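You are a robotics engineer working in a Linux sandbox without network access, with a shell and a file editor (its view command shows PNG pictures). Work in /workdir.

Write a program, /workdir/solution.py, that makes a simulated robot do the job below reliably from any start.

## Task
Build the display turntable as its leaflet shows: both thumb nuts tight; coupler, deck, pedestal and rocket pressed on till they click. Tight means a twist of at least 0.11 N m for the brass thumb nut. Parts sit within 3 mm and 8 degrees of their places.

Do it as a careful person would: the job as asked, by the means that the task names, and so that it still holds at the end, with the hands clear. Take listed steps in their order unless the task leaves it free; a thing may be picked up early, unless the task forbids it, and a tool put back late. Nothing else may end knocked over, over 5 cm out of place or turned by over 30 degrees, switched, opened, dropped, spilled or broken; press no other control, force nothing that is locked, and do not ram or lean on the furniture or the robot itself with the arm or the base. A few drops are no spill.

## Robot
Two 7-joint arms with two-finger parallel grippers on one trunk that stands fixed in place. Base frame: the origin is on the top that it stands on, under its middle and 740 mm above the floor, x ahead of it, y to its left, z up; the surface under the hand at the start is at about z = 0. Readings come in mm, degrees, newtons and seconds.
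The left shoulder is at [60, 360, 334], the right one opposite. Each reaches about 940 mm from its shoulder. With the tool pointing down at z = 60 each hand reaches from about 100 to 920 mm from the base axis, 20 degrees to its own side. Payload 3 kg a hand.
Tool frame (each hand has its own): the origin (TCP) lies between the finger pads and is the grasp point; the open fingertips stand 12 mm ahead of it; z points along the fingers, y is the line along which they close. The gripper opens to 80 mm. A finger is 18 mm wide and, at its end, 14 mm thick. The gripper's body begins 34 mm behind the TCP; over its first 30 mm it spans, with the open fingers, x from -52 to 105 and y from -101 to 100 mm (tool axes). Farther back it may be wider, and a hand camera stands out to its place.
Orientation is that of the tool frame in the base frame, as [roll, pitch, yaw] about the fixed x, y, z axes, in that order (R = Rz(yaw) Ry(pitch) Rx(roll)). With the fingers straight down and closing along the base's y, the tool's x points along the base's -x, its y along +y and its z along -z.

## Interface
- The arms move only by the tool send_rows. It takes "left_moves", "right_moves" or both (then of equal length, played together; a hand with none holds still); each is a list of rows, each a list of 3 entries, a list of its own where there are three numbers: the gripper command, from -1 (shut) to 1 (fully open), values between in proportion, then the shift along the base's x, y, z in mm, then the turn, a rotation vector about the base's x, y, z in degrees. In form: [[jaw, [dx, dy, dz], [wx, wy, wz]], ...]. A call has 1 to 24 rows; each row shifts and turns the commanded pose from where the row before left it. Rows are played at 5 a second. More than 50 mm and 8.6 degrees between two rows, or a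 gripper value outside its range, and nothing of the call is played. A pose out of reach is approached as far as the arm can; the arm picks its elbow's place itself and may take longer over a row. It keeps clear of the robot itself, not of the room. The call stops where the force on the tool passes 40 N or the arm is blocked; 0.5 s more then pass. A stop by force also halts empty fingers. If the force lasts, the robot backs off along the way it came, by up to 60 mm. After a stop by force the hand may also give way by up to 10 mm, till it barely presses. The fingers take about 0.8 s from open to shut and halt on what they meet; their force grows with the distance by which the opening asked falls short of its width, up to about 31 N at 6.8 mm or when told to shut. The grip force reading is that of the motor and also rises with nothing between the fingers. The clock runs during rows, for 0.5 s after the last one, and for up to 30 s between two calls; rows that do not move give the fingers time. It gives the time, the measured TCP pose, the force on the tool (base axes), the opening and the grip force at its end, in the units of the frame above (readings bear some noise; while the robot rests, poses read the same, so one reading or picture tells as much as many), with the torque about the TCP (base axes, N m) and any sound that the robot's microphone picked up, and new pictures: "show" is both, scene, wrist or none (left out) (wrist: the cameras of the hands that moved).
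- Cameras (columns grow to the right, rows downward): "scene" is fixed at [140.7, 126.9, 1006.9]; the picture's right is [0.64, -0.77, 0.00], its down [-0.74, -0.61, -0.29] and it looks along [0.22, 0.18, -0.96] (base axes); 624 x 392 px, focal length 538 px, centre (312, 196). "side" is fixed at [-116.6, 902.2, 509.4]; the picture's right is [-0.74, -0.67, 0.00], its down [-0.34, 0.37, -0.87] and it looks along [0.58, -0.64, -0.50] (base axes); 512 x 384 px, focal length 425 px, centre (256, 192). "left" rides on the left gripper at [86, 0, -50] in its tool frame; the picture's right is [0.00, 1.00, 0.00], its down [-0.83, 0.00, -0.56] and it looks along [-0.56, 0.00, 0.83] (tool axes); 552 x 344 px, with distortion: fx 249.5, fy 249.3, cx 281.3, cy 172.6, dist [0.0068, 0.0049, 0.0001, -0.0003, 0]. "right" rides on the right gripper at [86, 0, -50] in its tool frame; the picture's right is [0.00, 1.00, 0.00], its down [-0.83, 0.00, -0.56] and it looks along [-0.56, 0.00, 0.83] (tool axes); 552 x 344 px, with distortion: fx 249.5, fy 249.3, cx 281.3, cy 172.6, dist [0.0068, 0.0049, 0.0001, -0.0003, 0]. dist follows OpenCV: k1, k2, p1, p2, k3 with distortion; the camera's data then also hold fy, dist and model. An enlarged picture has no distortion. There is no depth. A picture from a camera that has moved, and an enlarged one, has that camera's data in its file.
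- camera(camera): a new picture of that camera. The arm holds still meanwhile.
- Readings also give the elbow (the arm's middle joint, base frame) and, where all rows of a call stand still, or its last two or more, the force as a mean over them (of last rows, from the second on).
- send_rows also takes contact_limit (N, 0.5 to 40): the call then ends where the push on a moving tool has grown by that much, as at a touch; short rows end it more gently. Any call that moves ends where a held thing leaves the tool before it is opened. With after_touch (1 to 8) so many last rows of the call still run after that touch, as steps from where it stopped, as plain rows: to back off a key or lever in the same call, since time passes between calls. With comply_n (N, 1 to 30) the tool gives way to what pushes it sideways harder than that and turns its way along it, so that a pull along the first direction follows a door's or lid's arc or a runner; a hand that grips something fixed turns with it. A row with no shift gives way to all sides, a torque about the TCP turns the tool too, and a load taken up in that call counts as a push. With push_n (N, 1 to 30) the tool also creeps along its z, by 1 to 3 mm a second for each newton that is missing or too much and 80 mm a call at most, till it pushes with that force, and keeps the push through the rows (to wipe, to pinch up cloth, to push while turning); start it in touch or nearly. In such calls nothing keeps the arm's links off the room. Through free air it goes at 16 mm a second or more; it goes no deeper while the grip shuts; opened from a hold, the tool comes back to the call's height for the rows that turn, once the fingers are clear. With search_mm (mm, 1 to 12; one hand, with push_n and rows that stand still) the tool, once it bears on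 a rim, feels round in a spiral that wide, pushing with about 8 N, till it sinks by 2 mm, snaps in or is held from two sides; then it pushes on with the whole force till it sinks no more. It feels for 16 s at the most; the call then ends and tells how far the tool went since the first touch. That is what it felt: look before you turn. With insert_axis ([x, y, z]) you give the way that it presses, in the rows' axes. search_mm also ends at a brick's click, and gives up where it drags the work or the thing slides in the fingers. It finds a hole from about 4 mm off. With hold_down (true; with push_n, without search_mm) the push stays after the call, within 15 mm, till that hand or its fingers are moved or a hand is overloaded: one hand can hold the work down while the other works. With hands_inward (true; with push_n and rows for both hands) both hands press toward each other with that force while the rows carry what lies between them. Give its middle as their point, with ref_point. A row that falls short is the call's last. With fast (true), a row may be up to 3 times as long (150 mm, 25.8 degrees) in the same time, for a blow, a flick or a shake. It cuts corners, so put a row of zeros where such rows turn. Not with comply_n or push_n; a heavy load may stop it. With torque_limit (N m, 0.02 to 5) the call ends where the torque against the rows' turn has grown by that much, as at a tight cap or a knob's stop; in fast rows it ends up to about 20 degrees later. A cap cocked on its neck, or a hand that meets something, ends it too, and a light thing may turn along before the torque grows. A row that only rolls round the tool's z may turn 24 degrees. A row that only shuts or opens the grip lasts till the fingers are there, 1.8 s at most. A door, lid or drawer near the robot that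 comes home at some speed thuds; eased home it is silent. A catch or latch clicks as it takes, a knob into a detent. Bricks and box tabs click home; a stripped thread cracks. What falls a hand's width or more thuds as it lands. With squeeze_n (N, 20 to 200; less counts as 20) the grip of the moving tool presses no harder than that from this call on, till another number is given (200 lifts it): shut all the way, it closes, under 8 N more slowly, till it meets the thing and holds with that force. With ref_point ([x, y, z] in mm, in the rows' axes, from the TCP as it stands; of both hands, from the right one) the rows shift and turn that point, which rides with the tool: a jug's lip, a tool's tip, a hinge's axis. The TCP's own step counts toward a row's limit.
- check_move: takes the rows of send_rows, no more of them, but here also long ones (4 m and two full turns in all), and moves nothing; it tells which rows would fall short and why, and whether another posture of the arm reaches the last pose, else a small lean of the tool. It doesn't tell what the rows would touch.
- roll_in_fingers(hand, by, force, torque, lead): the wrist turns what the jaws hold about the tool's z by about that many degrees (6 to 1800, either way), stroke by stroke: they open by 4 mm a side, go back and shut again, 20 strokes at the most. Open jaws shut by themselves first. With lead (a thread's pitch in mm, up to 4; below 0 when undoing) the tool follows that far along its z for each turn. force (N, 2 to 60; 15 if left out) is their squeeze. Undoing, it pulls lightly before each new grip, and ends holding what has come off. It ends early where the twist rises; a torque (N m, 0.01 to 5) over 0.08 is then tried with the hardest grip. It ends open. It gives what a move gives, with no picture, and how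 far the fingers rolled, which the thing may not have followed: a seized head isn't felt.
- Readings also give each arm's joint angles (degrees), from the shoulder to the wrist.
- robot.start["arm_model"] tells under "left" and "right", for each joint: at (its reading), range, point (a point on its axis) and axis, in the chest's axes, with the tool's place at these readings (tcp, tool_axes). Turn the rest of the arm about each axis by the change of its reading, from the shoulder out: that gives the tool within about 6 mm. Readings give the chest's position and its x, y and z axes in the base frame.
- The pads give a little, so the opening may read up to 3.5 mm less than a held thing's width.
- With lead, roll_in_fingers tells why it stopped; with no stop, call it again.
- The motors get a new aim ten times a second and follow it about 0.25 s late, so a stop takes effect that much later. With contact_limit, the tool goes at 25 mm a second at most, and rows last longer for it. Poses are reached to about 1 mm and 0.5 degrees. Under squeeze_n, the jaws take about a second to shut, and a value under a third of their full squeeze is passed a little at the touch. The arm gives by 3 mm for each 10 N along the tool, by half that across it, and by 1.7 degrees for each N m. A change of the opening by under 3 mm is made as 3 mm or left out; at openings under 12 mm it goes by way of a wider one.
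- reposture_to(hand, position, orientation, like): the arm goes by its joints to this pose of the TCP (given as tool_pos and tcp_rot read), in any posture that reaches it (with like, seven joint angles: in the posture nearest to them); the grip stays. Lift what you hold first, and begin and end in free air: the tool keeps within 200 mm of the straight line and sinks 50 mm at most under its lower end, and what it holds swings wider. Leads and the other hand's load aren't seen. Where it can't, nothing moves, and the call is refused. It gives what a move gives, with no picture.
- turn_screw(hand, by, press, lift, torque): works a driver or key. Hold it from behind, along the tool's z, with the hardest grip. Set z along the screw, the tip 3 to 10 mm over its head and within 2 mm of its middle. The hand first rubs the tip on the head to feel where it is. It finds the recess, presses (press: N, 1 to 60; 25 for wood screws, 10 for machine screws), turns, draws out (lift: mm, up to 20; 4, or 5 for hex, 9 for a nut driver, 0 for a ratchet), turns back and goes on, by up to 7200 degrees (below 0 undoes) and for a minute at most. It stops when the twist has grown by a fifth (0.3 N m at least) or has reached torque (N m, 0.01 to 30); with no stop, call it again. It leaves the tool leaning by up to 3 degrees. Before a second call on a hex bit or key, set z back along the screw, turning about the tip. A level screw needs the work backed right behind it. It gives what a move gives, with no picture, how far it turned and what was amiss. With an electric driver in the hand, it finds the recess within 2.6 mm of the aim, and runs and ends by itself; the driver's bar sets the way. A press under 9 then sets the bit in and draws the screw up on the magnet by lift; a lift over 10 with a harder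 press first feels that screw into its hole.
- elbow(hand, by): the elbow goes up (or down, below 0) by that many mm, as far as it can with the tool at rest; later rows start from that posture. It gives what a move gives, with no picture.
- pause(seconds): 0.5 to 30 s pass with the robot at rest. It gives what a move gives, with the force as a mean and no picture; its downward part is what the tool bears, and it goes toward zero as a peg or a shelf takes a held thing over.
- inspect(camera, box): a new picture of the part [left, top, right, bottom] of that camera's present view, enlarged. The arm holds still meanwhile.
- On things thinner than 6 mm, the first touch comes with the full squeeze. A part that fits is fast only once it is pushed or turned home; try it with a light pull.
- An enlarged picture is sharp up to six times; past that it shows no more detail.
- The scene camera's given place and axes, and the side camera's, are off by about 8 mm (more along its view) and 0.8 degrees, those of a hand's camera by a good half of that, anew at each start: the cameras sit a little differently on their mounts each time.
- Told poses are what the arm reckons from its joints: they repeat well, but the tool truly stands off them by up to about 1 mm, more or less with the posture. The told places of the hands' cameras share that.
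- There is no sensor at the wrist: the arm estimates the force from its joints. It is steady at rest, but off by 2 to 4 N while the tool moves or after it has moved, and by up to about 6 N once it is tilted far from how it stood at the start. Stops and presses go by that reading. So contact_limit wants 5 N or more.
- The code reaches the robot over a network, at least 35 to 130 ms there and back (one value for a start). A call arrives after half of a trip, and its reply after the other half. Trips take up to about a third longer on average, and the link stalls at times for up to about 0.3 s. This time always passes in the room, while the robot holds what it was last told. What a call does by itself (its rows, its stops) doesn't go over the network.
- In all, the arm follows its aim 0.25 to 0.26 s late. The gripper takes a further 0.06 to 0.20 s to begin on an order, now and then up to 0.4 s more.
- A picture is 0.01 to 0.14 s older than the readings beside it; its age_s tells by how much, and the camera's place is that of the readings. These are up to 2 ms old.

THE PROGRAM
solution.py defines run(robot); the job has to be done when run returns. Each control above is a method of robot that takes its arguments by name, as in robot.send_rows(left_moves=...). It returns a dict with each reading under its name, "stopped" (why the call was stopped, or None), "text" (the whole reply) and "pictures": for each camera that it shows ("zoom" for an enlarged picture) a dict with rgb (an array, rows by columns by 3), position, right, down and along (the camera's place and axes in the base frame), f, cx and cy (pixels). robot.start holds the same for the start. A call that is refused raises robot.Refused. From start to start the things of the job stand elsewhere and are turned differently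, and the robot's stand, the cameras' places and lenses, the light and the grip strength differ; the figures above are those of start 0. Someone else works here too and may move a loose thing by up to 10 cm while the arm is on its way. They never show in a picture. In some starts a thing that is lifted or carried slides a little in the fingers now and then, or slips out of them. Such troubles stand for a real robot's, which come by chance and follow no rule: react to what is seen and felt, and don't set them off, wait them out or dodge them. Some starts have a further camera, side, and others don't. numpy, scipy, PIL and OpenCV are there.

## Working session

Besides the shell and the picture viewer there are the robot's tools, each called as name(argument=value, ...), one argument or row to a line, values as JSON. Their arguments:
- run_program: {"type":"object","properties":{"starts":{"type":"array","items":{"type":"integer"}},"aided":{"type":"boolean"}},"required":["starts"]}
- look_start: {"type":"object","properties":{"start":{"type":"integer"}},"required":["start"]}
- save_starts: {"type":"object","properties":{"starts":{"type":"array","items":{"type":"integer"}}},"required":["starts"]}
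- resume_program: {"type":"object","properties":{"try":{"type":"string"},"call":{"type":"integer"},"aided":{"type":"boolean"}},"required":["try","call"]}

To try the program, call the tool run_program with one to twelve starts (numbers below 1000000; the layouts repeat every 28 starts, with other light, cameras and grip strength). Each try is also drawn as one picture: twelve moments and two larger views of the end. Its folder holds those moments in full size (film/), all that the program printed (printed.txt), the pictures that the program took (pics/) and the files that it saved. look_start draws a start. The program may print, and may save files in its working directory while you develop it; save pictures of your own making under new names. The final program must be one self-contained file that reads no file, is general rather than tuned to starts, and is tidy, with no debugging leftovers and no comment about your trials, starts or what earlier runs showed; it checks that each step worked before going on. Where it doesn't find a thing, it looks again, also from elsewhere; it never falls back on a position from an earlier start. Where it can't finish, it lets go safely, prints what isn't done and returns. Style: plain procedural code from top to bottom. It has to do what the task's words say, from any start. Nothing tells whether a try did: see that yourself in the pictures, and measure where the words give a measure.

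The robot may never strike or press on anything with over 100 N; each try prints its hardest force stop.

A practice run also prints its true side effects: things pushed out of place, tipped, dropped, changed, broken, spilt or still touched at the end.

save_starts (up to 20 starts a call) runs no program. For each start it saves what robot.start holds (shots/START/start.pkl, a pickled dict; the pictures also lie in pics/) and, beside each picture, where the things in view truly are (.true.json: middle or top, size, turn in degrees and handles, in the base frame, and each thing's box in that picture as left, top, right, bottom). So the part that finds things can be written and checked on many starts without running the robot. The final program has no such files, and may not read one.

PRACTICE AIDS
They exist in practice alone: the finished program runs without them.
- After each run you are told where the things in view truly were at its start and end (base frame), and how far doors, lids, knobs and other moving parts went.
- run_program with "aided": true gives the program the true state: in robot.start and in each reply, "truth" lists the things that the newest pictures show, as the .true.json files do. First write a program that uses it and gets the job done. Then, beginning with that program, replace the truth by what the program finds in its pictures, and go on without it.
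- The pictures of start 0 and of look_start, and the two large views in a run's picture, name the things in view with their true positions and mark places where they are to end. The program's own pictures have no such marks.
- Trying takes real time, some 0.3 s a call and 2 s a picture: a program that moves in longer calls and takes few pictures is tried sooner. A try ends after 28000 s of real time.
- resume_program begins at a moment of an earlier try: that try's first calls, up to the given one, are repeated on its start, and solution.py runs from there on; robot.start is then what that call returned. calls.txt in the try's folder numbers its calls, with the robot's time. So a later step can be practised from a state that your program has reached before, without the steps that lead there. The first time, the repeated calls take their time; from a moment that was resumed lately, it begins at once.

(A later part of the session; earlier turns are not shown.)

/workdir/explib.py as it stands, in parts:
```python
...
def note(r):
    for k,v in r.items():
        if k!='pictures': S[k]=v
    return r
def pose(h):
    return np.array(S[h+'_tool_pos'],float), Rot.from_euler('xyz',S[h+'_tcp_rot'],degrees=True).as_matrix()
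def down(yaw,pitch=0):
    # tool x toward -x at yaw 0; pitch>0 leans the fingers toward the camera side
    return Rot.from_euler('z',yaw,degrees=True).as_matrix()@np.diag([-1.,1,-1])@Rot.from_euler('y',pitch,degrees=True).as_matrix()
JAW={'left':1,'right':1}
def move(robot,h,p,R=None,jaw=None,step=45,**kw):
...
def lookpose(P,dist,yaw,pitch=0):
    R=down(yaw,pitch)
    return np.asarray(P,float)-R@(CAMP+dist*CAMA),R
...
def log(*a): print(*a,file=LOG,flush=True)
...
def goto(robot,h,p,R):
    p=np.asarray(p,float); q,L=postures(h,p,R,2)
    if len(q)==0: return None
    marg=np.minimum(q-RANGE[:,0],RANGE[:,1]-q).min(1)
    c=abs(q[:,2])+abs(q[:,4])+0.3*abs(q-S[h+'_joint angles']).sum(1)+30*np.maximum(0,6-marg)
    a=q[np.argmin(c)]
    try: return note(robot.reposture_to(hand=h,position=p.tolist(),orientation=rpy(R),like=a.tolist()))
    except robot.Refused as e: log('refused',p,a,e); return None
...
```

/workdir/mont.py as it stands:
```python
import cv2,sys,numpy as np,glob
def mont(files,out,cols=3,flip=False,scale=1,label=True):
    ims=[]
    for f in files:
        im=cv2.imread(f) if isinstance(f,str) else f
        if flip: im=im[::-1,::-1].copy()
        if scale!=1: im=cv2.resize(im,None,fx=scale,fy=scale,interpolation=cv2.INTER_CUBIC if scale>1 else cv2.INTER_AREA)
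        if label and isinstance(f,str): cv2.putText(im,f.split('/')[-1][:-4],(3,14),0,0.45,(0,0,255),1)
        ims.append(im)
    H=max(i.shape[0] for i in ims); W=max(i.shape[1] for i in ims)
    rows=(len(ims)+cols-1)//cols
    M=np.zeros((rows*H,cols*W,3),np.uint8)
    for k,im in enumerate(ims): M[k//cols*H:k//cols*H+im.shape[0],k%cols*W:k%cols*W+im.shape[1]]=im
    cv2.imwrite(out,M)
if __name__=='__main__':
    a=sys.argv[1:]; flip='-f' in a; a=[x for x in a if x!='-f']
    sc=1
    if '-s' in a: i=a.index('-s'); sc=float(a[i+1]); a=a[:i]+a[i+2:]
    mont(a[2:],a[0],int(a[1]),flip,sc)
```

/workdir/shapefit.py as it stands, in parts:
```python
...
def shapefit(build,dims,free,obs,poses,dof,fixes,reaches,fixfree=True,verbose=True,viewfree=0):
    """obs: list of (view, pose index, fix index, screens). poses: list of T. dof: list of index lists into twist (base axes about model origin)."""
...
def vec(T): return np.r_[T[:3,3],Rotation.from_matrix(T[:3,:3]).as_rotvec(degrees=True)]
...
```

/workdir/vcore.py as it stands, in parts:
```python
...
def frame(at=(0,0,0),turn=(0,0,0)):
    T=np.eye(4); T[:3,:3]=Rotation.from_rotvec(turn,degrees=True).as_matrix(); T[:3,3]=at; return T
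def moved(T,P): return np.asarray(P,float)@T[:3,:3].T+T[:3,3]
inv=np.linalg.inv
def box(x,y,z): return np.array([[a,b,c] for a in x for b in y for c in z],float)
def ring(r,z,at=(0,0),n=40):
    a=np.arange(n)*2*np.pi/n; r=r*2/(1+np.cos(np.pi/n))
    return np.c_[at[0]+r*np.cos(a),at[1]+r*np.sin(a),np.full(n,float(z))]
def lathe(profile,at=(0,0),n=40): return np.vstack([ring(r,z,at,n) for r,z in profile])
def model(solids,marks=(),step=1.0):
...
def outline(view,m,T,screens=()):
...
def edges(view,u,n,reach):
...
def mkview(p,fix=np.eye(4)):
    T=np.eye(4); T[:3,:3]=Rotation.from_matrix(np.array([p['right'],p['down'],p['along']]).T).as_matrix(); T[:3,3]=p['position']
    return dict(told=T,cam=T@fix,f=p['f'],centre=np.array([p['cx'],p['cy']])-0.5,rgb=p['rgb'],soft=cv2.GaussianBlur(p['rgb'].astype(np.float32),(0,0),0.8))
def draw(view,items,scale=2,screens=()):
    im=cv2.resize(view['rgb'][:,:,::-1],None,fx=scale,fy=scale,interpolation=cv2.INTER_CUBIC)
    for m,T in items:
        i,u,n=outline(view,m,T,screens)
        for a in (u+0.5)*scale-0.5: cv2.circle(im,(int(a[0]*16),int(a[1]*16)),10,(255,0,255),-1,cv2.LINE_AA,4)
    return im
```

```bash
cd /workdir; cat runs/010_start26/log.txt | cut -c1-200; cat > parts.py <<'E'
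from vcore import *
UP=np.array([0,0,1.])
def turned(P,a): return moved(frame(turn=(0,0,a)),P)
def spacer(r=6,h=20,b=2.25): return model([lathe([(r,0),(r,h)])],[(ring(b,h,n=20),UP),(ring(b,0,n=20),-UP)],0.6)
def nut(r=9,h=13,z0=3,r0=5,b=2.3): return model([lathe([(r,z0),(r,h)]),lathe([(r0,0),(r0,z0)])],[(ring(b,h,n=20),UP),(ring(b,0,n=20),-UP)],0.6)
def post(a=10,b=7,h=24,cw=4.5,ci=4,co=6.5,ct=37,wr=8,wz=33,ww=3):
    wheel=moved(frame((0,0,wz),(90,0,0)),lathe([(wr,-ww),(wr,ww)]))
    return model([box((-a,a),(-b,b),(0,h)),wheel]+[box((-cw,cw),(s*ci,s*co),(h,ct)) for s in(1,-1)],step=0.8)
def pedestal(r=22,h=20,r1=15,h1=27,r2=13,h2=31,pr=3.5,ph=41,pc=0.8):
    return model([lathe([(r,0),(r,h),(r1,h1)],n=64),lathe([(r2,h1),(r2,h2)]),lathe([(pr,h2),(pr,ph-pc),(pr-pc,ph)],n=24)])
def deck(r=80,h=4,br=14,bh=20): return model([lathe([(r,0),(r,h)],n=96),lathe([(br,h),(br,bh)])],step=1.5)
def coupler(hr=8,z0=12,z1=15,dr=10,al=38.5,aw=3.5,sr=5,sh=26):
    return model([lathe([(hr,0),(hr,z0)]),lathe([(dr,z0),(dr,z1)]),lathe([(sr,z1),(sr,sh)])]+[turned(box((dr-1,al),(-aw,aw),(z0,z1)),a) for a in(0,90,180,270)],step=0.8)
def motor(r=25,h=20,ey=31.5,er=5,ew=9,ei=20,et=1,hr=2.3,sx=-14,cr=5,ch=26,sr=3.5,sh=36,b0=22,b1=32,bw=13,bh=20,bz=2,c1=40,cw=11,cz=4,c2=18):
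    S=[lathe([(r,0),(r,h)],n=64),lathe([(cr,h),(cr,ch)],(sx,0),24),lathe([(sr,ch),(sr,sh)],(sx,0),24),box((b0,b1),(-bw,bw),(bz,bh)),box((b1,c1),(-cw,cw),(cz,c2))]
    S+=[np.r_[lathe([(er,h),(er,h+et)],(0,s*ey),24),box((-ew,ew),(s*ei,),(h,h+et))] for s in(1,-1)]
    return model(S,[(ring(hr,h+et,(0,s*ey),20),UP) for s in(1,-1)],0.8)
def rocket(nr=9,nz=12,nr1=8.5,r1=12,z1=25,r2=13,z2=40,r3=12,z3=61,r4=8,z4=75,r5=1,z5=87,fr=23,fz0=0,fz1=14,fz2=34,fz3=12,ft=1,b=3.7):
    fin=np.array([[x,y,z] for x,z in((8,fz3),(fr,fz0),(fr,fz1),(11,fz2)) for y in(-ft,ft)])
    return model([lathe([(nr,0),(nr1,nz)],n=32),lathe([(nr1,nz),(r1,z1),(r2,z2),(r3,z3)],n=32),lathe([(r3,z3),(r4,z4),(r5,z5)],n=32)]+[turned(fin,a) for a in(0,90,180,270)],[(ring(b,0,n=20),-UP)])
def rack(a=61,b=14,h=8,pr=1.5,ph=14,p=29):
    return model([box((-a,a),(-b,b),(0,h))]+[lathe([(pr,h),(pr,ph)],(k*p,0),12) for k in(-1.5,-.5,.5,1.5)],step=1.5)
E
cat > t4.py <<'E'
from shapefit import *; import pickle,parts,sys,inspect; from mont import mont
fix=pickle.load(open('fix009.pkl','rb'))[4]; fix=frame((0,0.84,-1.24))@fix
L=pickle.load(open('runs/010_start26/L.pkl','rb')); ims=[]
for name in sys.argv[2:]:
    build=getattr(parts,name); D={k:v.default for k,v in inspect.signature(build).parameters.items()}
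    P=[p for p in L if p['name']==name]; t=P[0]['truth']; c=np.array(t['centre'])+[0.9,-1,0]
    T=frame((c[0],c[1],0),(0,0,t['yaw'])); dof=[0,1] if name in('spacer','nut','pedestal','deck') else [0,1,5]
    if name=='motor': T=T@frame((-11,0,0))
    if name=='rocket':
        T=frame(c,(0,0,t['yaw']))@frame(turn=(0,t['tilt'],0))@frame((0,0,-43.5),(0,0,45)); dof=[0,1,2,3,4,5]
    obs=[(mkview(p),0,0,None) for p in P]; poses=[T]
    if sys.argv[1]!='0':
        _,poses,_=shapefit(build,D,[],obs,poses,[dof],[fix],[20,15,10,8],False)
    if sys.argv[1]=='2':
        D,poses,_=shapefit(build,D,list(D),obs,poses,[dof],[fix],[10,8,6,5,4,4,3,3],False,viewfree=300)
    else:
        for o in obs: o[0]['cam']=o[0]['told']@fix
    print(name,vec(poses[0]),t['centre'],t['yaw'])
    m=build(**D); ims+=[draw(o[0],[(m,poses[0])],1) for o in obs[:3]]
mont(ims,'v/a.png',3,True)
E
python3 t4.py 1 motor coupler rocket post
```

```text
[0, 0, 0] [399.9, 250.4, 199.8] [314.5 250.1 249.9] [-180.0, 0.0, 180.0] [0.8, 1.1, 1.4]
[0, 0, 0] [399.9, 250.4, 199.8] [314.5 250.1 249.9] [-180.0, 0.0, 180.0] [0.8, 1.1, 1.4]
[0, 0, 0] [399.9, 250.4, 199.8] [314.5 250.1 249.9] [-180.0, 0.0, 180.0] [0.8, 1.1, 1.4]
[0.2, 0, 0] [399.9, 250.4, 199.8] [314.5 250.1 249.9] [-180.0, 0.0, 180.0] [0.8, 1.1, 1.4]
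[0.2, 0, 0] [399.9, 250.4, 199.8] [314.5 250.1 249.9] [-180.0, 0.0, 180.0] [0.8, 1.1, 1.4]
[0.2, 0, 0] [399.9, 250.4, 199.8] [314.5 250.1 249.9] [-180.0, 0.0, 180.0] [0.8, 1.0, 1.4]
[0.2, 0, 0] [400.8, 250.0, 199.8] [315.2 249.9 249.8] [-180.0, 0.0, 180.0] [1.3, 1.9, 2.2]
[0.2, 0, 0] [400.8, 250.0, 199.8] [315.2 249.9 249.8] [-180.0, 0.0, 180.0] [1.3, 1.8, 2.2]
[0.2, 0, 0] [400.9, 250.0, 199.8] [315.2 249.9 249.8] [-180.0, 0.0, 180.0] [1.2, 1.8, 2.2]
[-0.2, 0, 0] [400.8, 250.0, 199.8] [315.2 249.9 249.8] [-180.0, 0.0, 180.0] [1.2, 1.9, 2.1]
[-0.2, 0, 0] [400.9, 250.0, 199.8] [315.2 249.9 249.8] [-180.0, 0.0, 180.0] [1.2, 1.9, 2.2]
[-0.2, 0, 0] [400.8, 250.0, 199.8] [315.2 249.9 249.8] [-180.0, 0.0, 180.0] [1.3, 1.9, 2.1]
[-0.2, 0, 0] [400.9, 250.0, 199.8] [315.2 249.9 249.8] [-180.0, 0.0, 180.0] [1.3, 1.9, 2.2]
[-0.2, 0, 0] [400.8, 250.0, 199.8] [315.2 249.9 249.8] [-180.0, 0.0, 180.0] [1.3, 1.9, 2.2]
[-0.2, 0, 0] [400.0, 250.1, 199.8] [314.1 249.5 249.7] [-180.0, 0.0, 180.0] [1.6, 1.5, 0.9]
[0, 0.5, 0] [400.0, 250.1, 199.7] [314.1 249.5 249.7] [-180.0, 0.0, 180.0] [1.6, 1.6, 0.9]
[0, 0.5, 0] [399.6, 250.7, 199.8] [313.7 250.6 249.7] [-180.0, 0.0, 180.0] [0.5, 0.1, 0.4]
[0, 0.5, 0] [399.6, 250.7, 199.8] [313.7 250.6 249.7] [-180.0, 0.0, 180.0] [0.5, 0.1, 0.3]
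[0, 0.5, 0] [400.1, 252.0, 199.7] [314.6 251.7 249.7] [-180.0, 0.0, 180.0] [-0.5, 0.1, 1.0]
[0, -0.5, 0] [400.1, 252.0, 199.7] [314.5 251.7 249.7] [-180.0, 0.0, 180.0] [-0.6, 0.1, 1.1]
[0, -0.5, 0] [399.6, 250.7, 199.7] [314.  250.4 249.6] [-180.0, 0.0, 180.0] [-0.7, 0.8, 0.3]
[0, -0.5, 0] [399.6, 250.8, 199.7] [314.  250.5 249.6] [-180.0, 0.0, 180.0] [-0.6, 0.8, 0.3]
[0, -0.5, 0] [399.8, 249.8, 199.6] [314.1 249.5 249.6] [-180.0, 0.0, 180.0] [0.0, 0.1, 0.5]
[0, 0, -20] [399.6, 249.8, 179.4] [314.2 249.5 229.5] [-180.0, 0.0, 180.0] [0.2, 0.9, -1.1]
[0, 0, 20] [399.3, 250.0, 200.1] [313.7 249.7 250.2] [-180.0, 0.1, 180.0] [0.9, 1.3, -0.8]
[10, 0, 0] [410.1, 249.8, 200.0] [324.3 249.3 250.1] [-180.0, 0.0, 180.0] [-1.5, 0.8, -1.7]
[-10, 0, 0] [400.5, 249.7, 199.6] [314.5 249.5 249.6] [-180.0, 0.1, 180.0] [0.7, 2.4, 0.6]
[0, 10, 0] [400.1, 259.9, 199.8] [314.3 259.8 249.9] [-179.9, 0.0, 180.0] [-0.5, 0.3, 0.3]
[0, -10, 0] [399.8, 250.0, 200.3] [313.9 249.5 250.4] [-180.0, 0.0, 180.0] [1.5, 0.4, -0.5]
refused [255.47 208.1  177.89] [ 103.73  -92.07  -76.07  167.92  -70.91  103.06 -144.  ] it found no way there; nothing moved
refused [297.26 300.3  177.89] [  73.66  -92.72  -77.74  168.91  -68.93   98.2  -108.  ] it found no way there; nothing moved
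refused [335.36 379.   161.66] [-61.02 -73.23  76.73 171.03  74.29  75.48 -52.  ] it found no way there; nothing moved
med|r| 2.569 in1px 0.26 {}
motor [202.69 296.83   0.     0.     0.   -72.9 ] [204.0, 287.0, 18.0] -74.0
med|r| 2.206 in1px 0.27 {}
coupler [ 232.85  404.47    0.     -0.     -0.   -153.52] [229.0, 405.0, 13.0] -153.0
med|r| 1.65 in1px 0.32 {}
rocket [ 377.64 -144.42   23.32   48.51   91.73   29.44] [419.0, -149.0, 15.0] -7.0
med|r| 1.788 in1px 0.35 {}
post [379.42 379.     0.    -0.    -0.   -93.4 ] [378.0, 379.0, 21.0] -93.0
```

View /workdir/v/a.png

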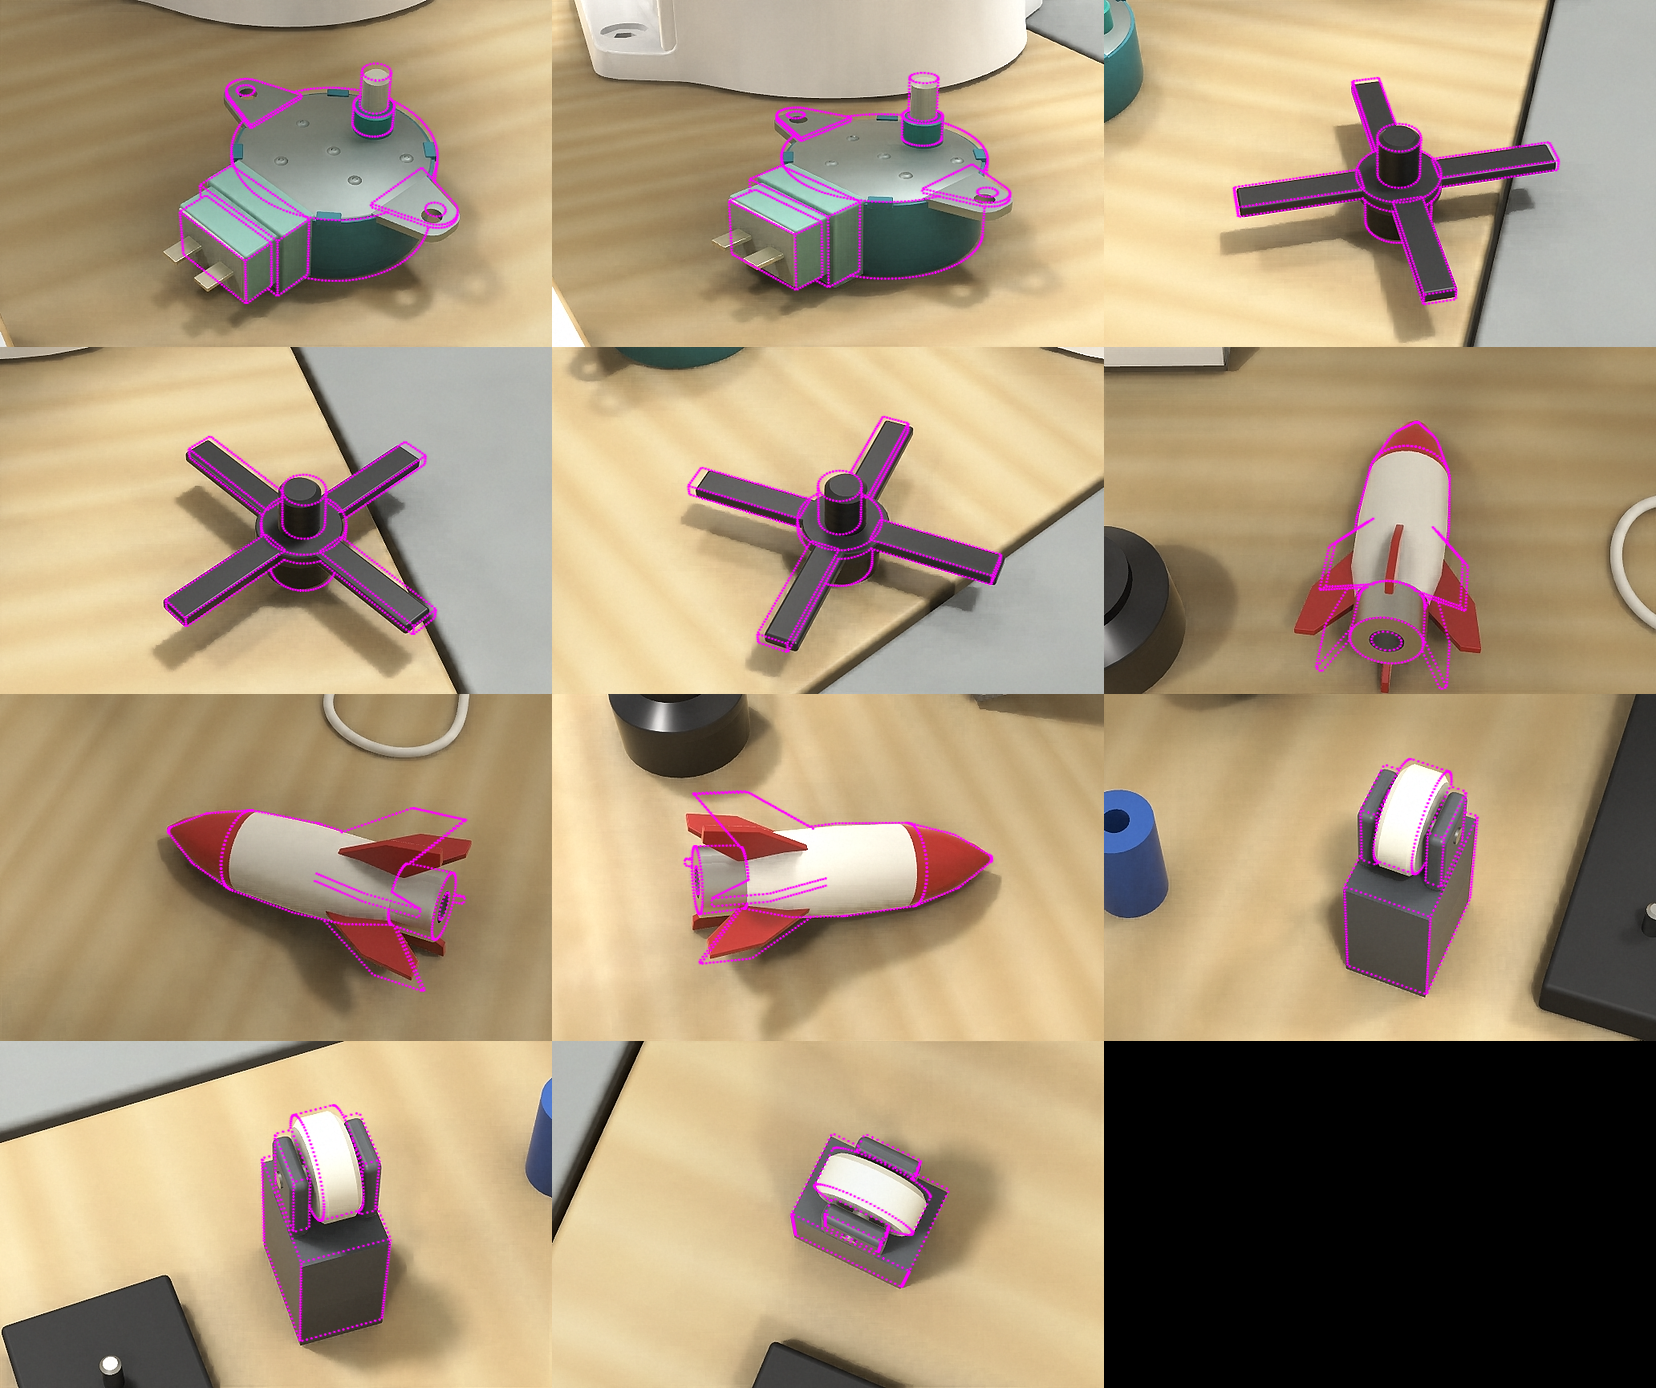

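```bash
cd /workdir; python3 - <<'E'
s=open('parts.py').read()
s=s.replace("wr=8,wz=33,ww=3):","wr=8,wz=33,ww=3,wc=0.8):").replace("lathe([(wr,-ww),(wr,ww)])","lathe([(wr-wc,-ww),(wr,-ww+wc),(wr,ww-wc),(wr-wc,ww)])")
s=s.replace("sr=5,sh=26):","sr=5,sh=26,sc=1):").replace("lathe([(sr,z1),(sr,sh)])]","lathe([(sr,z1),(sr,sh-sc),(sr-sc,sh)])]")
s=s.replace("def motor(r=25,h=20,","def motor(sc=0.6,r=25,h=19,").replace("lathe([(sr,ch),(sr,sh)],(sx,0),24)","lathe([(sr,ch),(sr,sh-sc),(sr-sc,sh)],(sx,0),24)").replace("ew=9,ei=20,et=1,","ew=9,ei=20,et=1.5,")
open('parts.py','w').write(s)
s=open('t4.py').read()
s=s.replace("(0,0,45)); dof","(0,0,0)); dof").replace("T=T@frame((-11,0,0))","T=T@frame((-11,0,0))")
open('t4.py','w').write(s)
E
python3 t4.py 2 motor coupler rocket post pedestal deck nut spacer rack;  python3 -c "
import cv2
im=cv2.imread('v/a.png'); print(im.shape); H=347
import numpy as np
t=[im[r*H:(r+1)*H,c*552:(c+1)*552] for r in range(im.shape[0]//H) for c in range(3)]
from mont import mont
mont([t[i] for i in (0,2,6,8,11,14,17,20,23)],'v/b.png',3)"
```

```text
med|r| 1.98 in1px 0.3 {}
med|r| 0.201 in1px 0.85 {'sc': -0.01, 'r': 23.96, 'h': 19.51, 'ey': 31.33, 'er': 6.31, 'ew': 9.47, 'ei': 21.35, 'et': 0.06, 'hr': 2.37, 'sx': -13.87, 'cr': 5.09, 'ch': 25.53, 'sr': 3.29, 'sh': 34.68, 'b0': 18.45, 'b1': 29.38, 'bw': 13.2, 'bh': 18.44, 'bz': 0.62, 'c1': 39.33, 'cw': 11.53, 'cz': 4.0, 'c2': 18.38}
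motor [202.83 296.75   0.     0.     0.   -74.32] [204.0, 287.0, 18.0] -74.0
med|r| 2.118 in1px 0.28 {}
med|r| 0.252 in1px 0.86 {'hr': 8.39, 'z0': 10.75, 'z1': 13.42, 'dr': 10.41, 'al': 38.04, 'aw': 3.69, 'sr': 4.9, 'sh': 25.49, 'sc': 1.17}
coupler [ 231.46  404.45    0.     -0.     -0.   -153.38] [229.0, 405.0, 13.0] -153.0
med|r| 1.608 in1px 0.33 {}
med|r| 0.189 in1px 0.81 {'nr': 9.52, 'nz': 11.56, 'nr1': 9.5, 'r1': 12.05, 'z1': 22.0, 'r2': 12.55, 'z2': 40.12, 'r3': 12.03, 'z3': 58.06, 'r4': 7.86, 'z4': 74.76, 'r5': 1.39, 'z5': 86.58, 'fr': 22.07, 'fz0': -0.53, 'fz1': 12.24, 'fz2': 29.94, 'fz3': 8.24, 'ft': 0.96, 'b': 4.33}
rocket [ 377.69 -144.43   22.76    6.4   101.24   -5.35] [419.0, -149.0, 15.0] -7.0
med|r| 1.831 in1px 0.35 {}
med|r| 0.195 in1px 0.86 {'a': 10.0, 'b': 7.02, 'h': 23.92, 'cw': 4.77, 'ci': 3.56, 'co': 6.83, 'ct': 36.54, 'wr': 8.0, 'wz': 32.91, 'ww': 3.26, 'wc': 1.07}
post [379.18 379.12   0.    -0.    -0.   -93.32] [378.0, 379.0, 21.0] -93.0
med|r| 1.717 in1px 0.34 {}
med|r| 0.191 in1px 0.88 {'r': 21.85, 'h': 20.99, 'r1': 13.99, 'h1': 30.1, 'r2': 13.99, 'h2': 30.07, 'pr': 4.01, 'ph': 41.07, 'pc': 1.01}
pedestal [391.85 -66.47   0.     0.     0.    81.  ] [391.0, -66.0, 21.0] 81.0
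med|r| 0.469 in1px 0.76 {}
med|r| 0.244 in1px 0.91 {'r': 79.91, 'h': 3.98, 'br': 14.94, 'bh': 18.6}
deck [212.42 -76.39   0.     0.     0.    93.  ] [211.0, -76.0, 10.0] 93.0
med|r| 2.363 in1px 0.26 {}
med|r| 0.408 in1px 0.66 {'r': 9.03, 'h': 12.31, 'z0': 3.67, 'r0': 5.0, 'b': 2.35}
nut [365.03   0.81   0.     0.     0.   -84.  ] [364.0, 1.0, 7.0] -84.0
med|r| 2.834 in1px 0.27 {}
med|r| 0.181 in1px 0.96 {'r': 6.19, 'h': 19.49, 'b': 2.35}
spacer [426.8  385.76   0.     0.     0.    93.  ] [426.0, 386.0, 10.0] 93.0
med|r| 1.338 in1px 0.41 {}
med|r| 0.141 in1px 0.94 {'a': 60.55, 'b': 13.52, 'h': 7.77, 'pr': 1.55, 'ph': 13.43, 'p': 29.9}
rack [341.92 324.42   0.     0.     0.   -89.94] [340.0, 325.0, 7.0] -90.0
(3123, 1656, 3)
```

View /workdir/v/b.png

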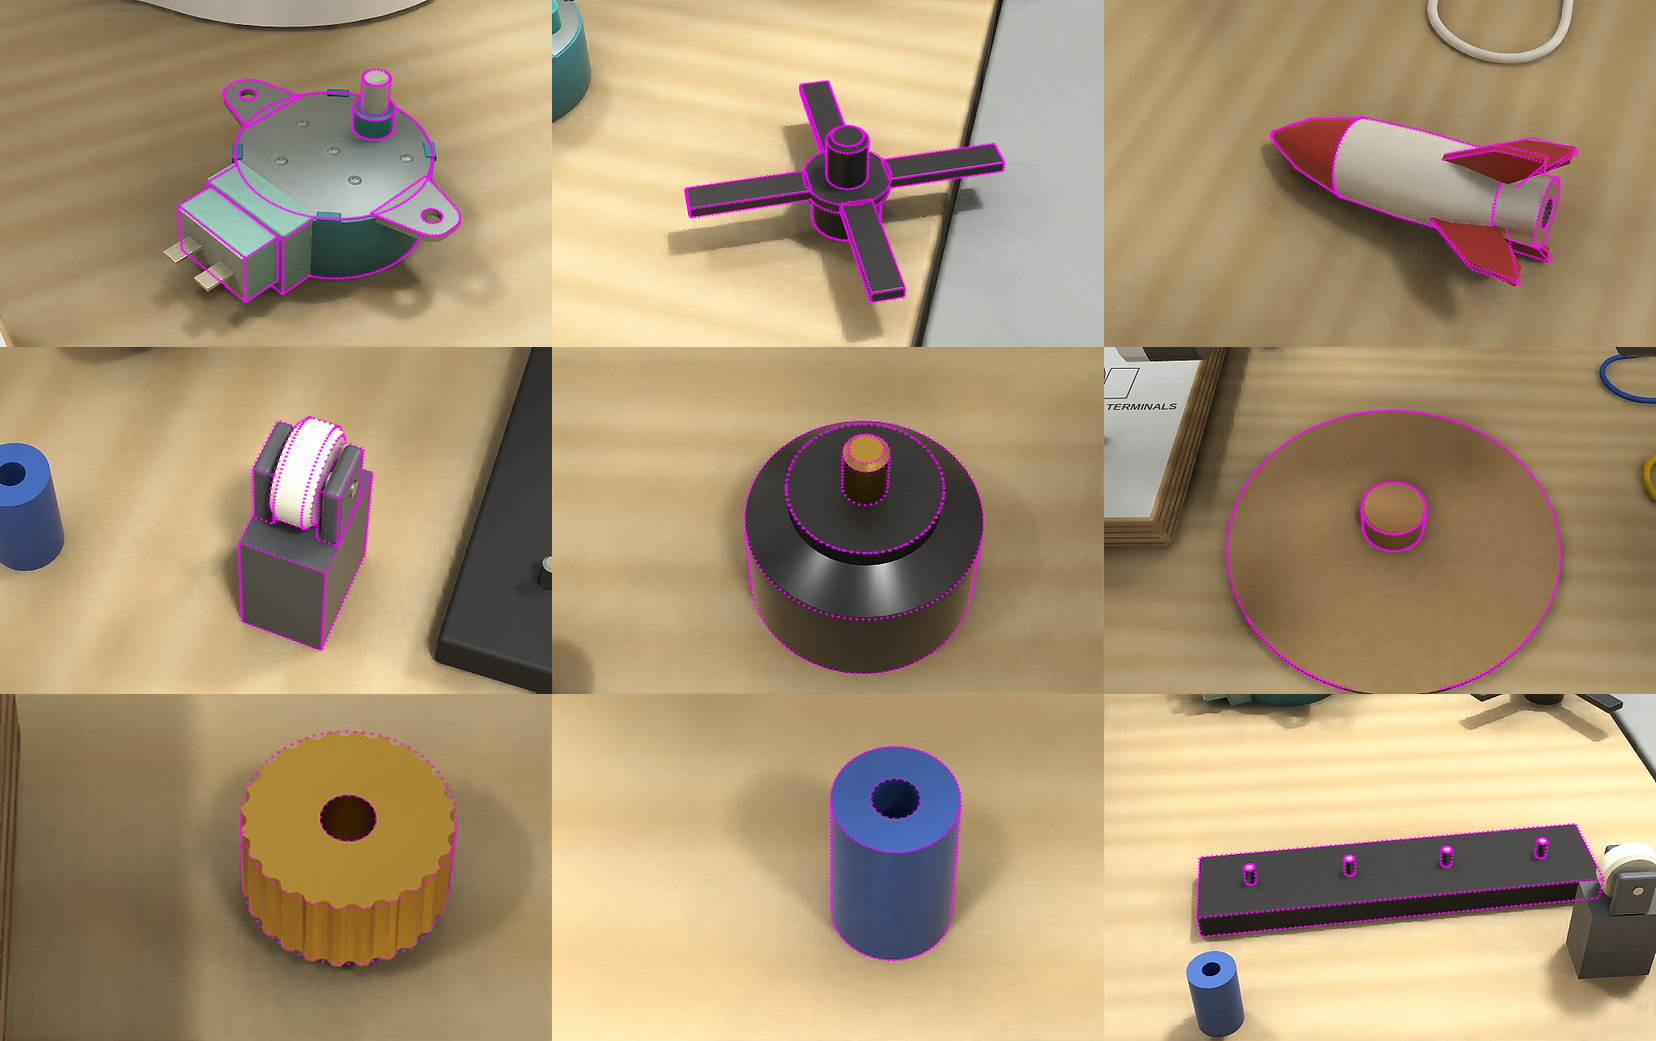

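```bash
cd /workdir
cat >> vcore.py <<'E'
def fit(views,m,T,sigma,reaches,axes=np.eye(3),about=(0,0,0),screens=()):
    """sigma: prior spread of shift (mm) and turn (deg) along axes, about a point of the model"""
    T=T.copy(); total=np.zeros(6); prior=1/np.maximum(sigma,1e-3)**2
    for reach in reaches:
        A,b,w,n_all=[],[],[],0; o=moved(T,about)
        for v in views:
            i,u,n=outline(v,m,T,screens)
            if len(i)==0: continue
            P=moved(T,m['at'][i]); c=moved(inv(v['cam']),P); k=v['f']/np.median(c[:,2])
            off,q=edges(v,u,n,max(2,reach*k))
            g=np.c_[n,-(n*c[:,:2]).sum(1)/c[:,2]]@v['cam'][:3,:3].T
            A.append(np.c_[g@axes,np.radians(np.cross(P-o,g))@axes]); b.append(off*c[:,2]/v['f']); w.append(q*m['weight'][i]); n_all+=m['weight'][i].sum()
        if not A: return T,0
        A,b,w=np.vstack(A),np.concatenate(b),np.concatenate(w); x=np.zeros(6); px=1/k
        for sc in (0.8,0.5,0.3,0.25):
            s=max(0.6*px,reach*sc); ww=w/(1+((b-A@x)/s)**2)**2/s**2*0.3
            x=np.linalg.solve(A.T@(A*ww[:,None])+np.diag(prior),A.T@(ww*b)-prior*total)
        total+=x; R=frame(turn=axes@x[3:])[:3,:3]
        T[:3,3]=R@(T[:3,3]-o)+o+axes@x[:3]; T[:3,:3]=R@T[:3,:3]
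    return T,float((w*(abs(b-A@x)<max(1.2*px,0.15))).sum()/n_all)
E
cat > models.py <<'E'
UP=np.array([0,0,1.])
def turned(P,a): return moved(frame(turn=(0,0,a)),P)
TOP=26.5
STUDS=[(14,31.5),(14,-31.5)]
MOD={}
MOD['plinth']=model([box((-88.8,88.8),(-88.8,88.8),(TOP-0.3,TOP))]+[lathe([(1.95,TOP),(1.95,55.7),(1.3,56.5)],s,16) for s in STUDS]+[turned(box((65,71),(-6,6),(TOP,TOP+8.8)),a) for a in (45,135,225,315)],step=1.2)
MOD['spacer']=model([lathe([(6.2,0),(6.2,19.5)])],[(ring(2.35,19.5,n=20),UP),(ring(2.35,0,n=20),-UP)],0.6)
MOD['nut']=model([lathe([(9,3.7),(9,12.5)]),lathe([(5,0),(5,3.7)])],[(ring(2.35,12.5,n=20),UP),(ring(2.35,0,n=20),-UP)],0.6)
MOD['post']=model([box((-10,10),(-7,7),(0,24)),moved(frame((0,0,33),(90,0,0)),lathe([(7,-3.25),(8,-2.25),(8,2.25),(7,3.25)]))]+[box((-4.8,4.8),(s*3.6,s*6.8),(24,36.5)) for s in (1,-1)],step=0.8)
MOD['pedestal']=model([lathe([(21.9,0),(21.9,21),(14,26.5)],n=64),lathe([(14,26.5),(14,30)]),lathe([(4,30),(4,40),(3,41)],n=24)])
MOD['deck']=model([lathe([(80,0),(80,4)],n=96),lathe([(15,4),(15,18.6)])],step=1.5)
MOD['coupler']=model([lathe([(8.4,0),(8.4,10.8)]),lathe([(10.4,10.8),(10.4,13.4)]),lathe([(4.9,13.4),(4.9,24.3),(3.7,25.5)])]+[turned(box((9,38),(-3.7,3.7),(10.8,13.4)),a) for a in (0,90,180,270)],step=0.8)
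MOD['motor']=model([lathe([(24,0),(24,19.5)],n=64),lathe([(5.1,19.5),(5.1,25.5)],(-14,0),24),lathe([(3.3,25.5),(3.3,34.7)],(-14,0),24),box((18.5,29.4),(-13.2,13.2),(0.6,18.4)),box((29.4,39.3),(-11.5,11.5),(4,18.4))]+[np.r_[lathe([(6.3,18),(6.3,19.55)],(0,s*31.5),24),box((-9.5,9.5),(s*21.3,),(18,19.55))] for s in (1,-1)],[(ring(2.37,19.55,(0,s*31.5),20),UP) for s in (1,-1)],0.8)
FIN=np.array([[x,y,z] for x,z in ((8,8.2),(22.1,-0.5),(22.1,12.2),(11,30)) for y in (-1,1)])
MOD['rocket']=model([lathe([(9.5,0),(9.5,11.6)],n=32),lathe([(9.5,11.6),(12.05,22),(12.55,40),(12.03,58)],n=32),lathe([(12.03,58),(7.86,74.8),(1.4,86.6)],n=32)]+[turned(FIN,a) for a in (0,90,180,270)],[(ring(4.33,0,n=20),-UP)])
def fingers(w):
    return model([box((-9.2,9.2),(s*(w/2-0.4),s*(w/2+15)),(-8,11.8)) for s in (1,-1)]+[box((-11,11),(s*(w/2+4),s*(w/2+27)),(-40,-8)) for s in (1,-1)],step=50)
E
cat > xl.py <<'E'
M0=frame((86.2,0,-50.2),(-26.8,-26.8,87.09))
FIX={'left':frame((0,0.84,-1.24))@frame((7.04,-0.31,8.13),(0.14,-0.14,0.57)),'right':frame((0,0.84,-1.24))@frame((-1.51,-3.26,-0.52),(-0.07,-0.02,0.02))}
def vec(T): return np.r_[T[:3,3],Rotation.from_matrix(T[:3,:3]).as_rotvec(degrees=True)]
def toolT(h):
    T=np.eye(4); T[:3,3],T[:3,:3]=pose(h); return T
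def look(robot,h,P,size):
    cam=toolT(h)@M0@FIX[h]; c=moved(inv(cam),P); u=c[:2]/c[2]*249.5+[281.3,172.6]; hh=max(29,size/2*249.5/c[2]); hw=hh*1.6
    u=np.clip(u,[hw,hh],[552-hw,344-hh]) if hh<172 else np.array([276,172.])
    b=[int(max(0,u[0]-hw)),int(max(0,u[1]-hh)),int(min(552,u[0]+hw)),int(min(344,u[1]+hh))]
    v=mkview(robot.inspect(camera=h,box=b)['pictures']['zoom'],FIX[h]); v['tool']=v['told']@inv(M0); return v
NP=[0]
def shot(name,v,items,screens=()):
    NP[0]+=1; cv2.imwrite('%02d_%s.png'%(NP[0],name),draw(v,items,1,screens))
def st(h='left',r=None):
    return f"{np.array(S[h+'_tool_pos'])} {S[h+'_tcp_rot']} F{S[h+'_ft_force']} M{S[h+'_moment']} w{S[h+'_opening']} g{S[h+'_grip_force']} t{S['time']}"+(' | '+extra(r) if r else '')
def extra(r): return '; '.join(l for l in r['text'].split('\n') if not l.startswith(('left','right','chest','time')) or 'hand' in l[:12])+(' STOP '+str(r['stopped']) if r['stopped'] else '')
def rows(robot,h,ds,jaw=None,**kw):
    if jaw is not None: JAW[h]=jaw
    return note(robot.send_rows(**{h+'_moves':[[JAW[h],list(map(float,d[:3])),list(map(float,d[3:])) or [0,0,0]] for d in ds]},**kw))
def locate(robot,h,name,T,size,yaw,dist=170,mid=(0,0,10),sig=(5,5,0.3,0,0,5)):
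    q,R=lookpose(moved(T,mid),dist,yaw); goto(robot,h,q,R) or move(robot,h,q,R); note(robot.pause(seconds=0.5))
    v=look(robot,h,moved(T,mid),size); T,sc=fit([v],MOD[name],T,np.array(sig),[3,2,1.2,0.7,0.4,0.3],screens=[(fingers(S[h+'_opening']),v['tool'])])
    log('locate',name,vec(T),round(sc,2)); shot(name,v,[(MOD[name],T)]); return T,v
def inhand(robot,h,name,G,size,mid=(0,0,10),sig=(2,0.3,2,1,5,1)):
    v=look(robot,h,moved(toolT(h)@G,mid),size); scr=[(fingers(S[h+'_opening']),v['tool'])]
    T,sc=fit([v],MOD[name],v['tool']@G,np.array(sig),[2.5,1.5,1,0.6,0.4,0.3],v['tool'][:3,:3],inv(G)[:3,3],scr)
    G2=inv(v['tool'])@T; log('inhand',name,'change',vec(G2@inv(G)),round(sc,2)); shot('in_'+name,v,[(MOD[name],T)],scr); return G2
def shift_to(robot,h,v,T,**kw):
    U=toolT(h); d=T[:3,3]-v['tool'][:3,3]; R=T[:3,:3]@v['tool'][:3,:3].T
    return move(robot,h,U[:3,3]+d,R@U[:3,:3],**kw)
def grab(robot,h,name,T,v,at,yaw,width,squeeze=200,pitch=0):
    W=np.eye(4); W[:3,:3]=down(yaw,pitch); W[:3,3]=moved(T,at); off=toolT(h)[:3,3]-v['tool'][:3,3]
    move(robot,h,W[:3,3]+off+[0,0,50],W[:3,:3],jaw=min(1,(width+12)/40-1)); r=move(robot,h,W[:3,3]+off,W[:3,:3],step=15)
    r=rows(robot,h,[[0,0,0]],jaw=-1,squeeze_n=squeeze); r=rows(robot,h,[[0,0,0]]*2); log('grab',st(h,r))
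    r=move(robot,h,pose(h)[0]+[0,0,110]); log('lift',st(h,r)); return inv(W)@T
def truthT(T,name,k=0):
    t=[t for t in T if t['name'].endswith(name)][k]; c=t['centre']; U=frame((c[0]+1,c[1]-0.6,0),(0,0,t['yaw']))
    return U@frame((-11,0,0)) if name=='motor' else U
def carry(robot,h,name,G,PL,goal,hover,size=50,mid=(0,0,10),sig=(2,0.3,2,1,5,1)):
    W=frame((0,0,hover+45))@PL@goal@inv(G); move(robot,h,np.r_[pose(h)[0][:2],max(W[2,3]+20,pose(h)[0][2])]); goto(robot,h,W[:3,3],W[:3,:3]); note(robot.pause(seconds=0.5))
    G=inhand(robot,h,name,G,size,mid,sig)
    v=look(robot,h,moved(PL,(0,0,35)),190); scr=[(fingers(S[h+'_opening']),v['tool']),(MOD[name],v['tool']@G)]
    PL,sc=fit([v],MOD['plinth'],PL,np.array([5,5,1,0.1,0.1,3]),[3,2,1,0.6,0.4],screens=scr); log('plinth',vec(PL),round(sc,2)); shot('pl',v,[(MOD['plinth'],PL)],scr)
    r=shift_to(robot,h,v,frame((0,0,hover))@PL@goal@inv(G),step=15)
    v=look(robot,h,moved(PL@goal,(0,0,hover)),size); log('hover err',vec(inv(frame((0,0,hover))@PL@goal)@v['tool']@G),st(h,r)); shot('hover',v,[(MOD['plinth'],PL),(MOD[name],v['tool']@G)])
    return G,PL,v
E
cat > mkx.sh <<'E'
#!/bin/bash
(cat explib.py; sed '/^if __name__/,$d' ik.py; cat vcore.py models.py xl.py; cat $1) > solution.py
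E
chmod +x mkx.sh; cat > e1.py <<'E'
def run(robot):
    note(robot.start); T=robot.start['truth']; h='left'
    move(robot,'right',[400,-400,350])
    PL,v=locate(robot,h,'plinth',truthT(T,'plinth'),200,-60,230,(0,0,30))
    for k in (0,1):
        P,v=locate(robot,h,'spacer',truthT(T,'spacer',k),40,0 if k==0 else -40,200)
        G=grab(robot,h,'spacer',P,v,(0,0,19),0,12.4)
        goal=inv(PL)@frame(moved(PL,(*STUDS[k],TOP)),(0,0,-40))@frame(turn=vec(P)[3:])
        G,PL,v=carry(robot,h,'spacer',G,PL,goal,33,40)
        if k==0:
            for off in (0,0.7,1.3,2,3):
                rows(robot,h,[[off,0,4],[0,0,-4]])
                r=rows(robot,h,[[0,0,-2]]*5,contact_limit=5); log(off,st(h,r))
                G2=inhand(robot,h,'spacer',G,40); v2=look(robot,h,moved(PL@goal,(0,0,30)),40); log('   err',vec(inv(PL@goal)@v2['tool']@G2))
                rows(robot,h,[[0,0,v['tool'][2,3]-v2['tool'][2,3]]]); v2=look(robot,h,moved(PL@goal,(0,0,30)),40); G=inhand(robot,h,'spacer',G2,40)
                shift_to(robot,h,v2,frame((0,0,33))@PL@goal@inv(G))
        else:
            rows(robot,h,[[1.5,1.5,-2]])
            r=rows(robot,h,[[0,0,0]]*3,push_n=8,search_mm=4); log('search',st(h,r)); G=inhand(robot,h,'spacer',G,40)
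        n=int((pose(h)[0][2]-TOP-17)/4)+1
        r=rows(robot,h,[[0,0,-4]]*n,contact_limit=6); log('down',st(h,r))
        r=rows(robot,h,[[0,0,0]],jaw=-0.4); r=move(robot,h,pose(h)[0]+[0,0,60],step=15); log('up',st(h,r))
        v=look(robot,h,moved(PL@goal,(0,0,10)),50); Q,sc=fit([v],MOD['spacer'],PL@goal,np.array([1,1,3,1,1,0]),[2,1,0.5,0.3]); log('placed',vec(inv(PL@goal)@Q),sc); shot('placed',v,[(MOD['spacer'],Q)])
        move(robot,h,pose(h)[0]+[0,0,60],jaw=1)
E
./mkx.sh e1.py
```

```text
(no output)
```

run_program(
  starts=[26],
  aided=true,
)

```text
start 26: the program ran to its end; ended at 73 s after 87 calls; force stops 0; side effects: none; picture: runs/011_start26/film.png
truly, at the start (base frame, mm): square turntable plinth middle [290.0, 120.0, 28.0], turned -90.0 degrees; teal gear motor middle [204.0, 287.0, 18.0], turned -74.0 degrees; nylon spacer middle [426.0, 386.0, 10.0], turned 93.0 degrees; nylon spacer middle [385.0, 270.0, 10.0], turned -149.0 degrees; roller post middle [378.0, 379.0, 21.0], turned -93.0 degrees; roller post middle [422.0, 168.0, 21.0], turned -78.0 degrees; roller post middle [445.0, 37.0, 21.0], turned -68.0 degrees; roller post middle [411.0, 74.0, 21.0], turned -83.0 degrees; brass thumb nut middle [364.0, 1.0, 7.0], turned -84.0 degrees; brass thumb nut middle [426.0, 332.0, 7.0], turned -22.0 degrees; cross coupler middle [229.0, 405.0, 13.0], turned -153.0 degrees; round card deck middle [211.0, -76.0, 10.0], turned 93.0 degrees; round pedestal middle [391.0, -66.0, 21.0], turned 81.0 degrees; model rocket middle [419.0, -149.0, 15.0], turned -7.0 degrees; turntable leaflet middle [584.0, 120.0, 133.0], turned -90.0 degrees; pin rack middle [340.0, 325.0, 7.0], turned -90.0 degrees
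truly, at the end (base frame, mm): square turntable plinth middle [290.0, 120.0, 28.0], turned -90.0 degrees; teal gear motor middle [204.0, 287.0, 18.0], turned -74.0 degrees; nylon spacer middle [322.0, 106.0, 37.0], turned 55.0 degrees; nylon spacer middle [259.0, 106.0, 37.0], turned 146.0 degrees; roller post middle [378.0, 379.0, 21.0], turned -93.0 degrees; roller post middle [422.0, 168.0, 21.0], turned -78.0 degrees; roller post middle [445.0, 37.0, 21.0], turned -68.0 degrees; roller post middle [411.0, 74.0, 21.0], turned -83.0 degrees; brass thumb nut middle [364.0, 1.0, 7.0], turned -84.0 degrees; brass thumb nut middle [426.0, 332.0, 7.0], turned -22.0 degrees; cross coupler middle [229.0, 405.0, 13.0], turned -153.0 degrees; round card deck middle [211.0, -76.0, 10.0], turned 93.0 degrees; round pedestal middle [391.0, -66.0, 21.0], turned 81.0 degrees; model rocket middle [419.0, -149.0, 15.0], turned -7.0 degrees; pin rack middle [340.0, 325.0, 7.0], turned -90.0 degrees; turntable leaflet middle [584.0, 120.0, 133.0], turned -90.0 degrees
```

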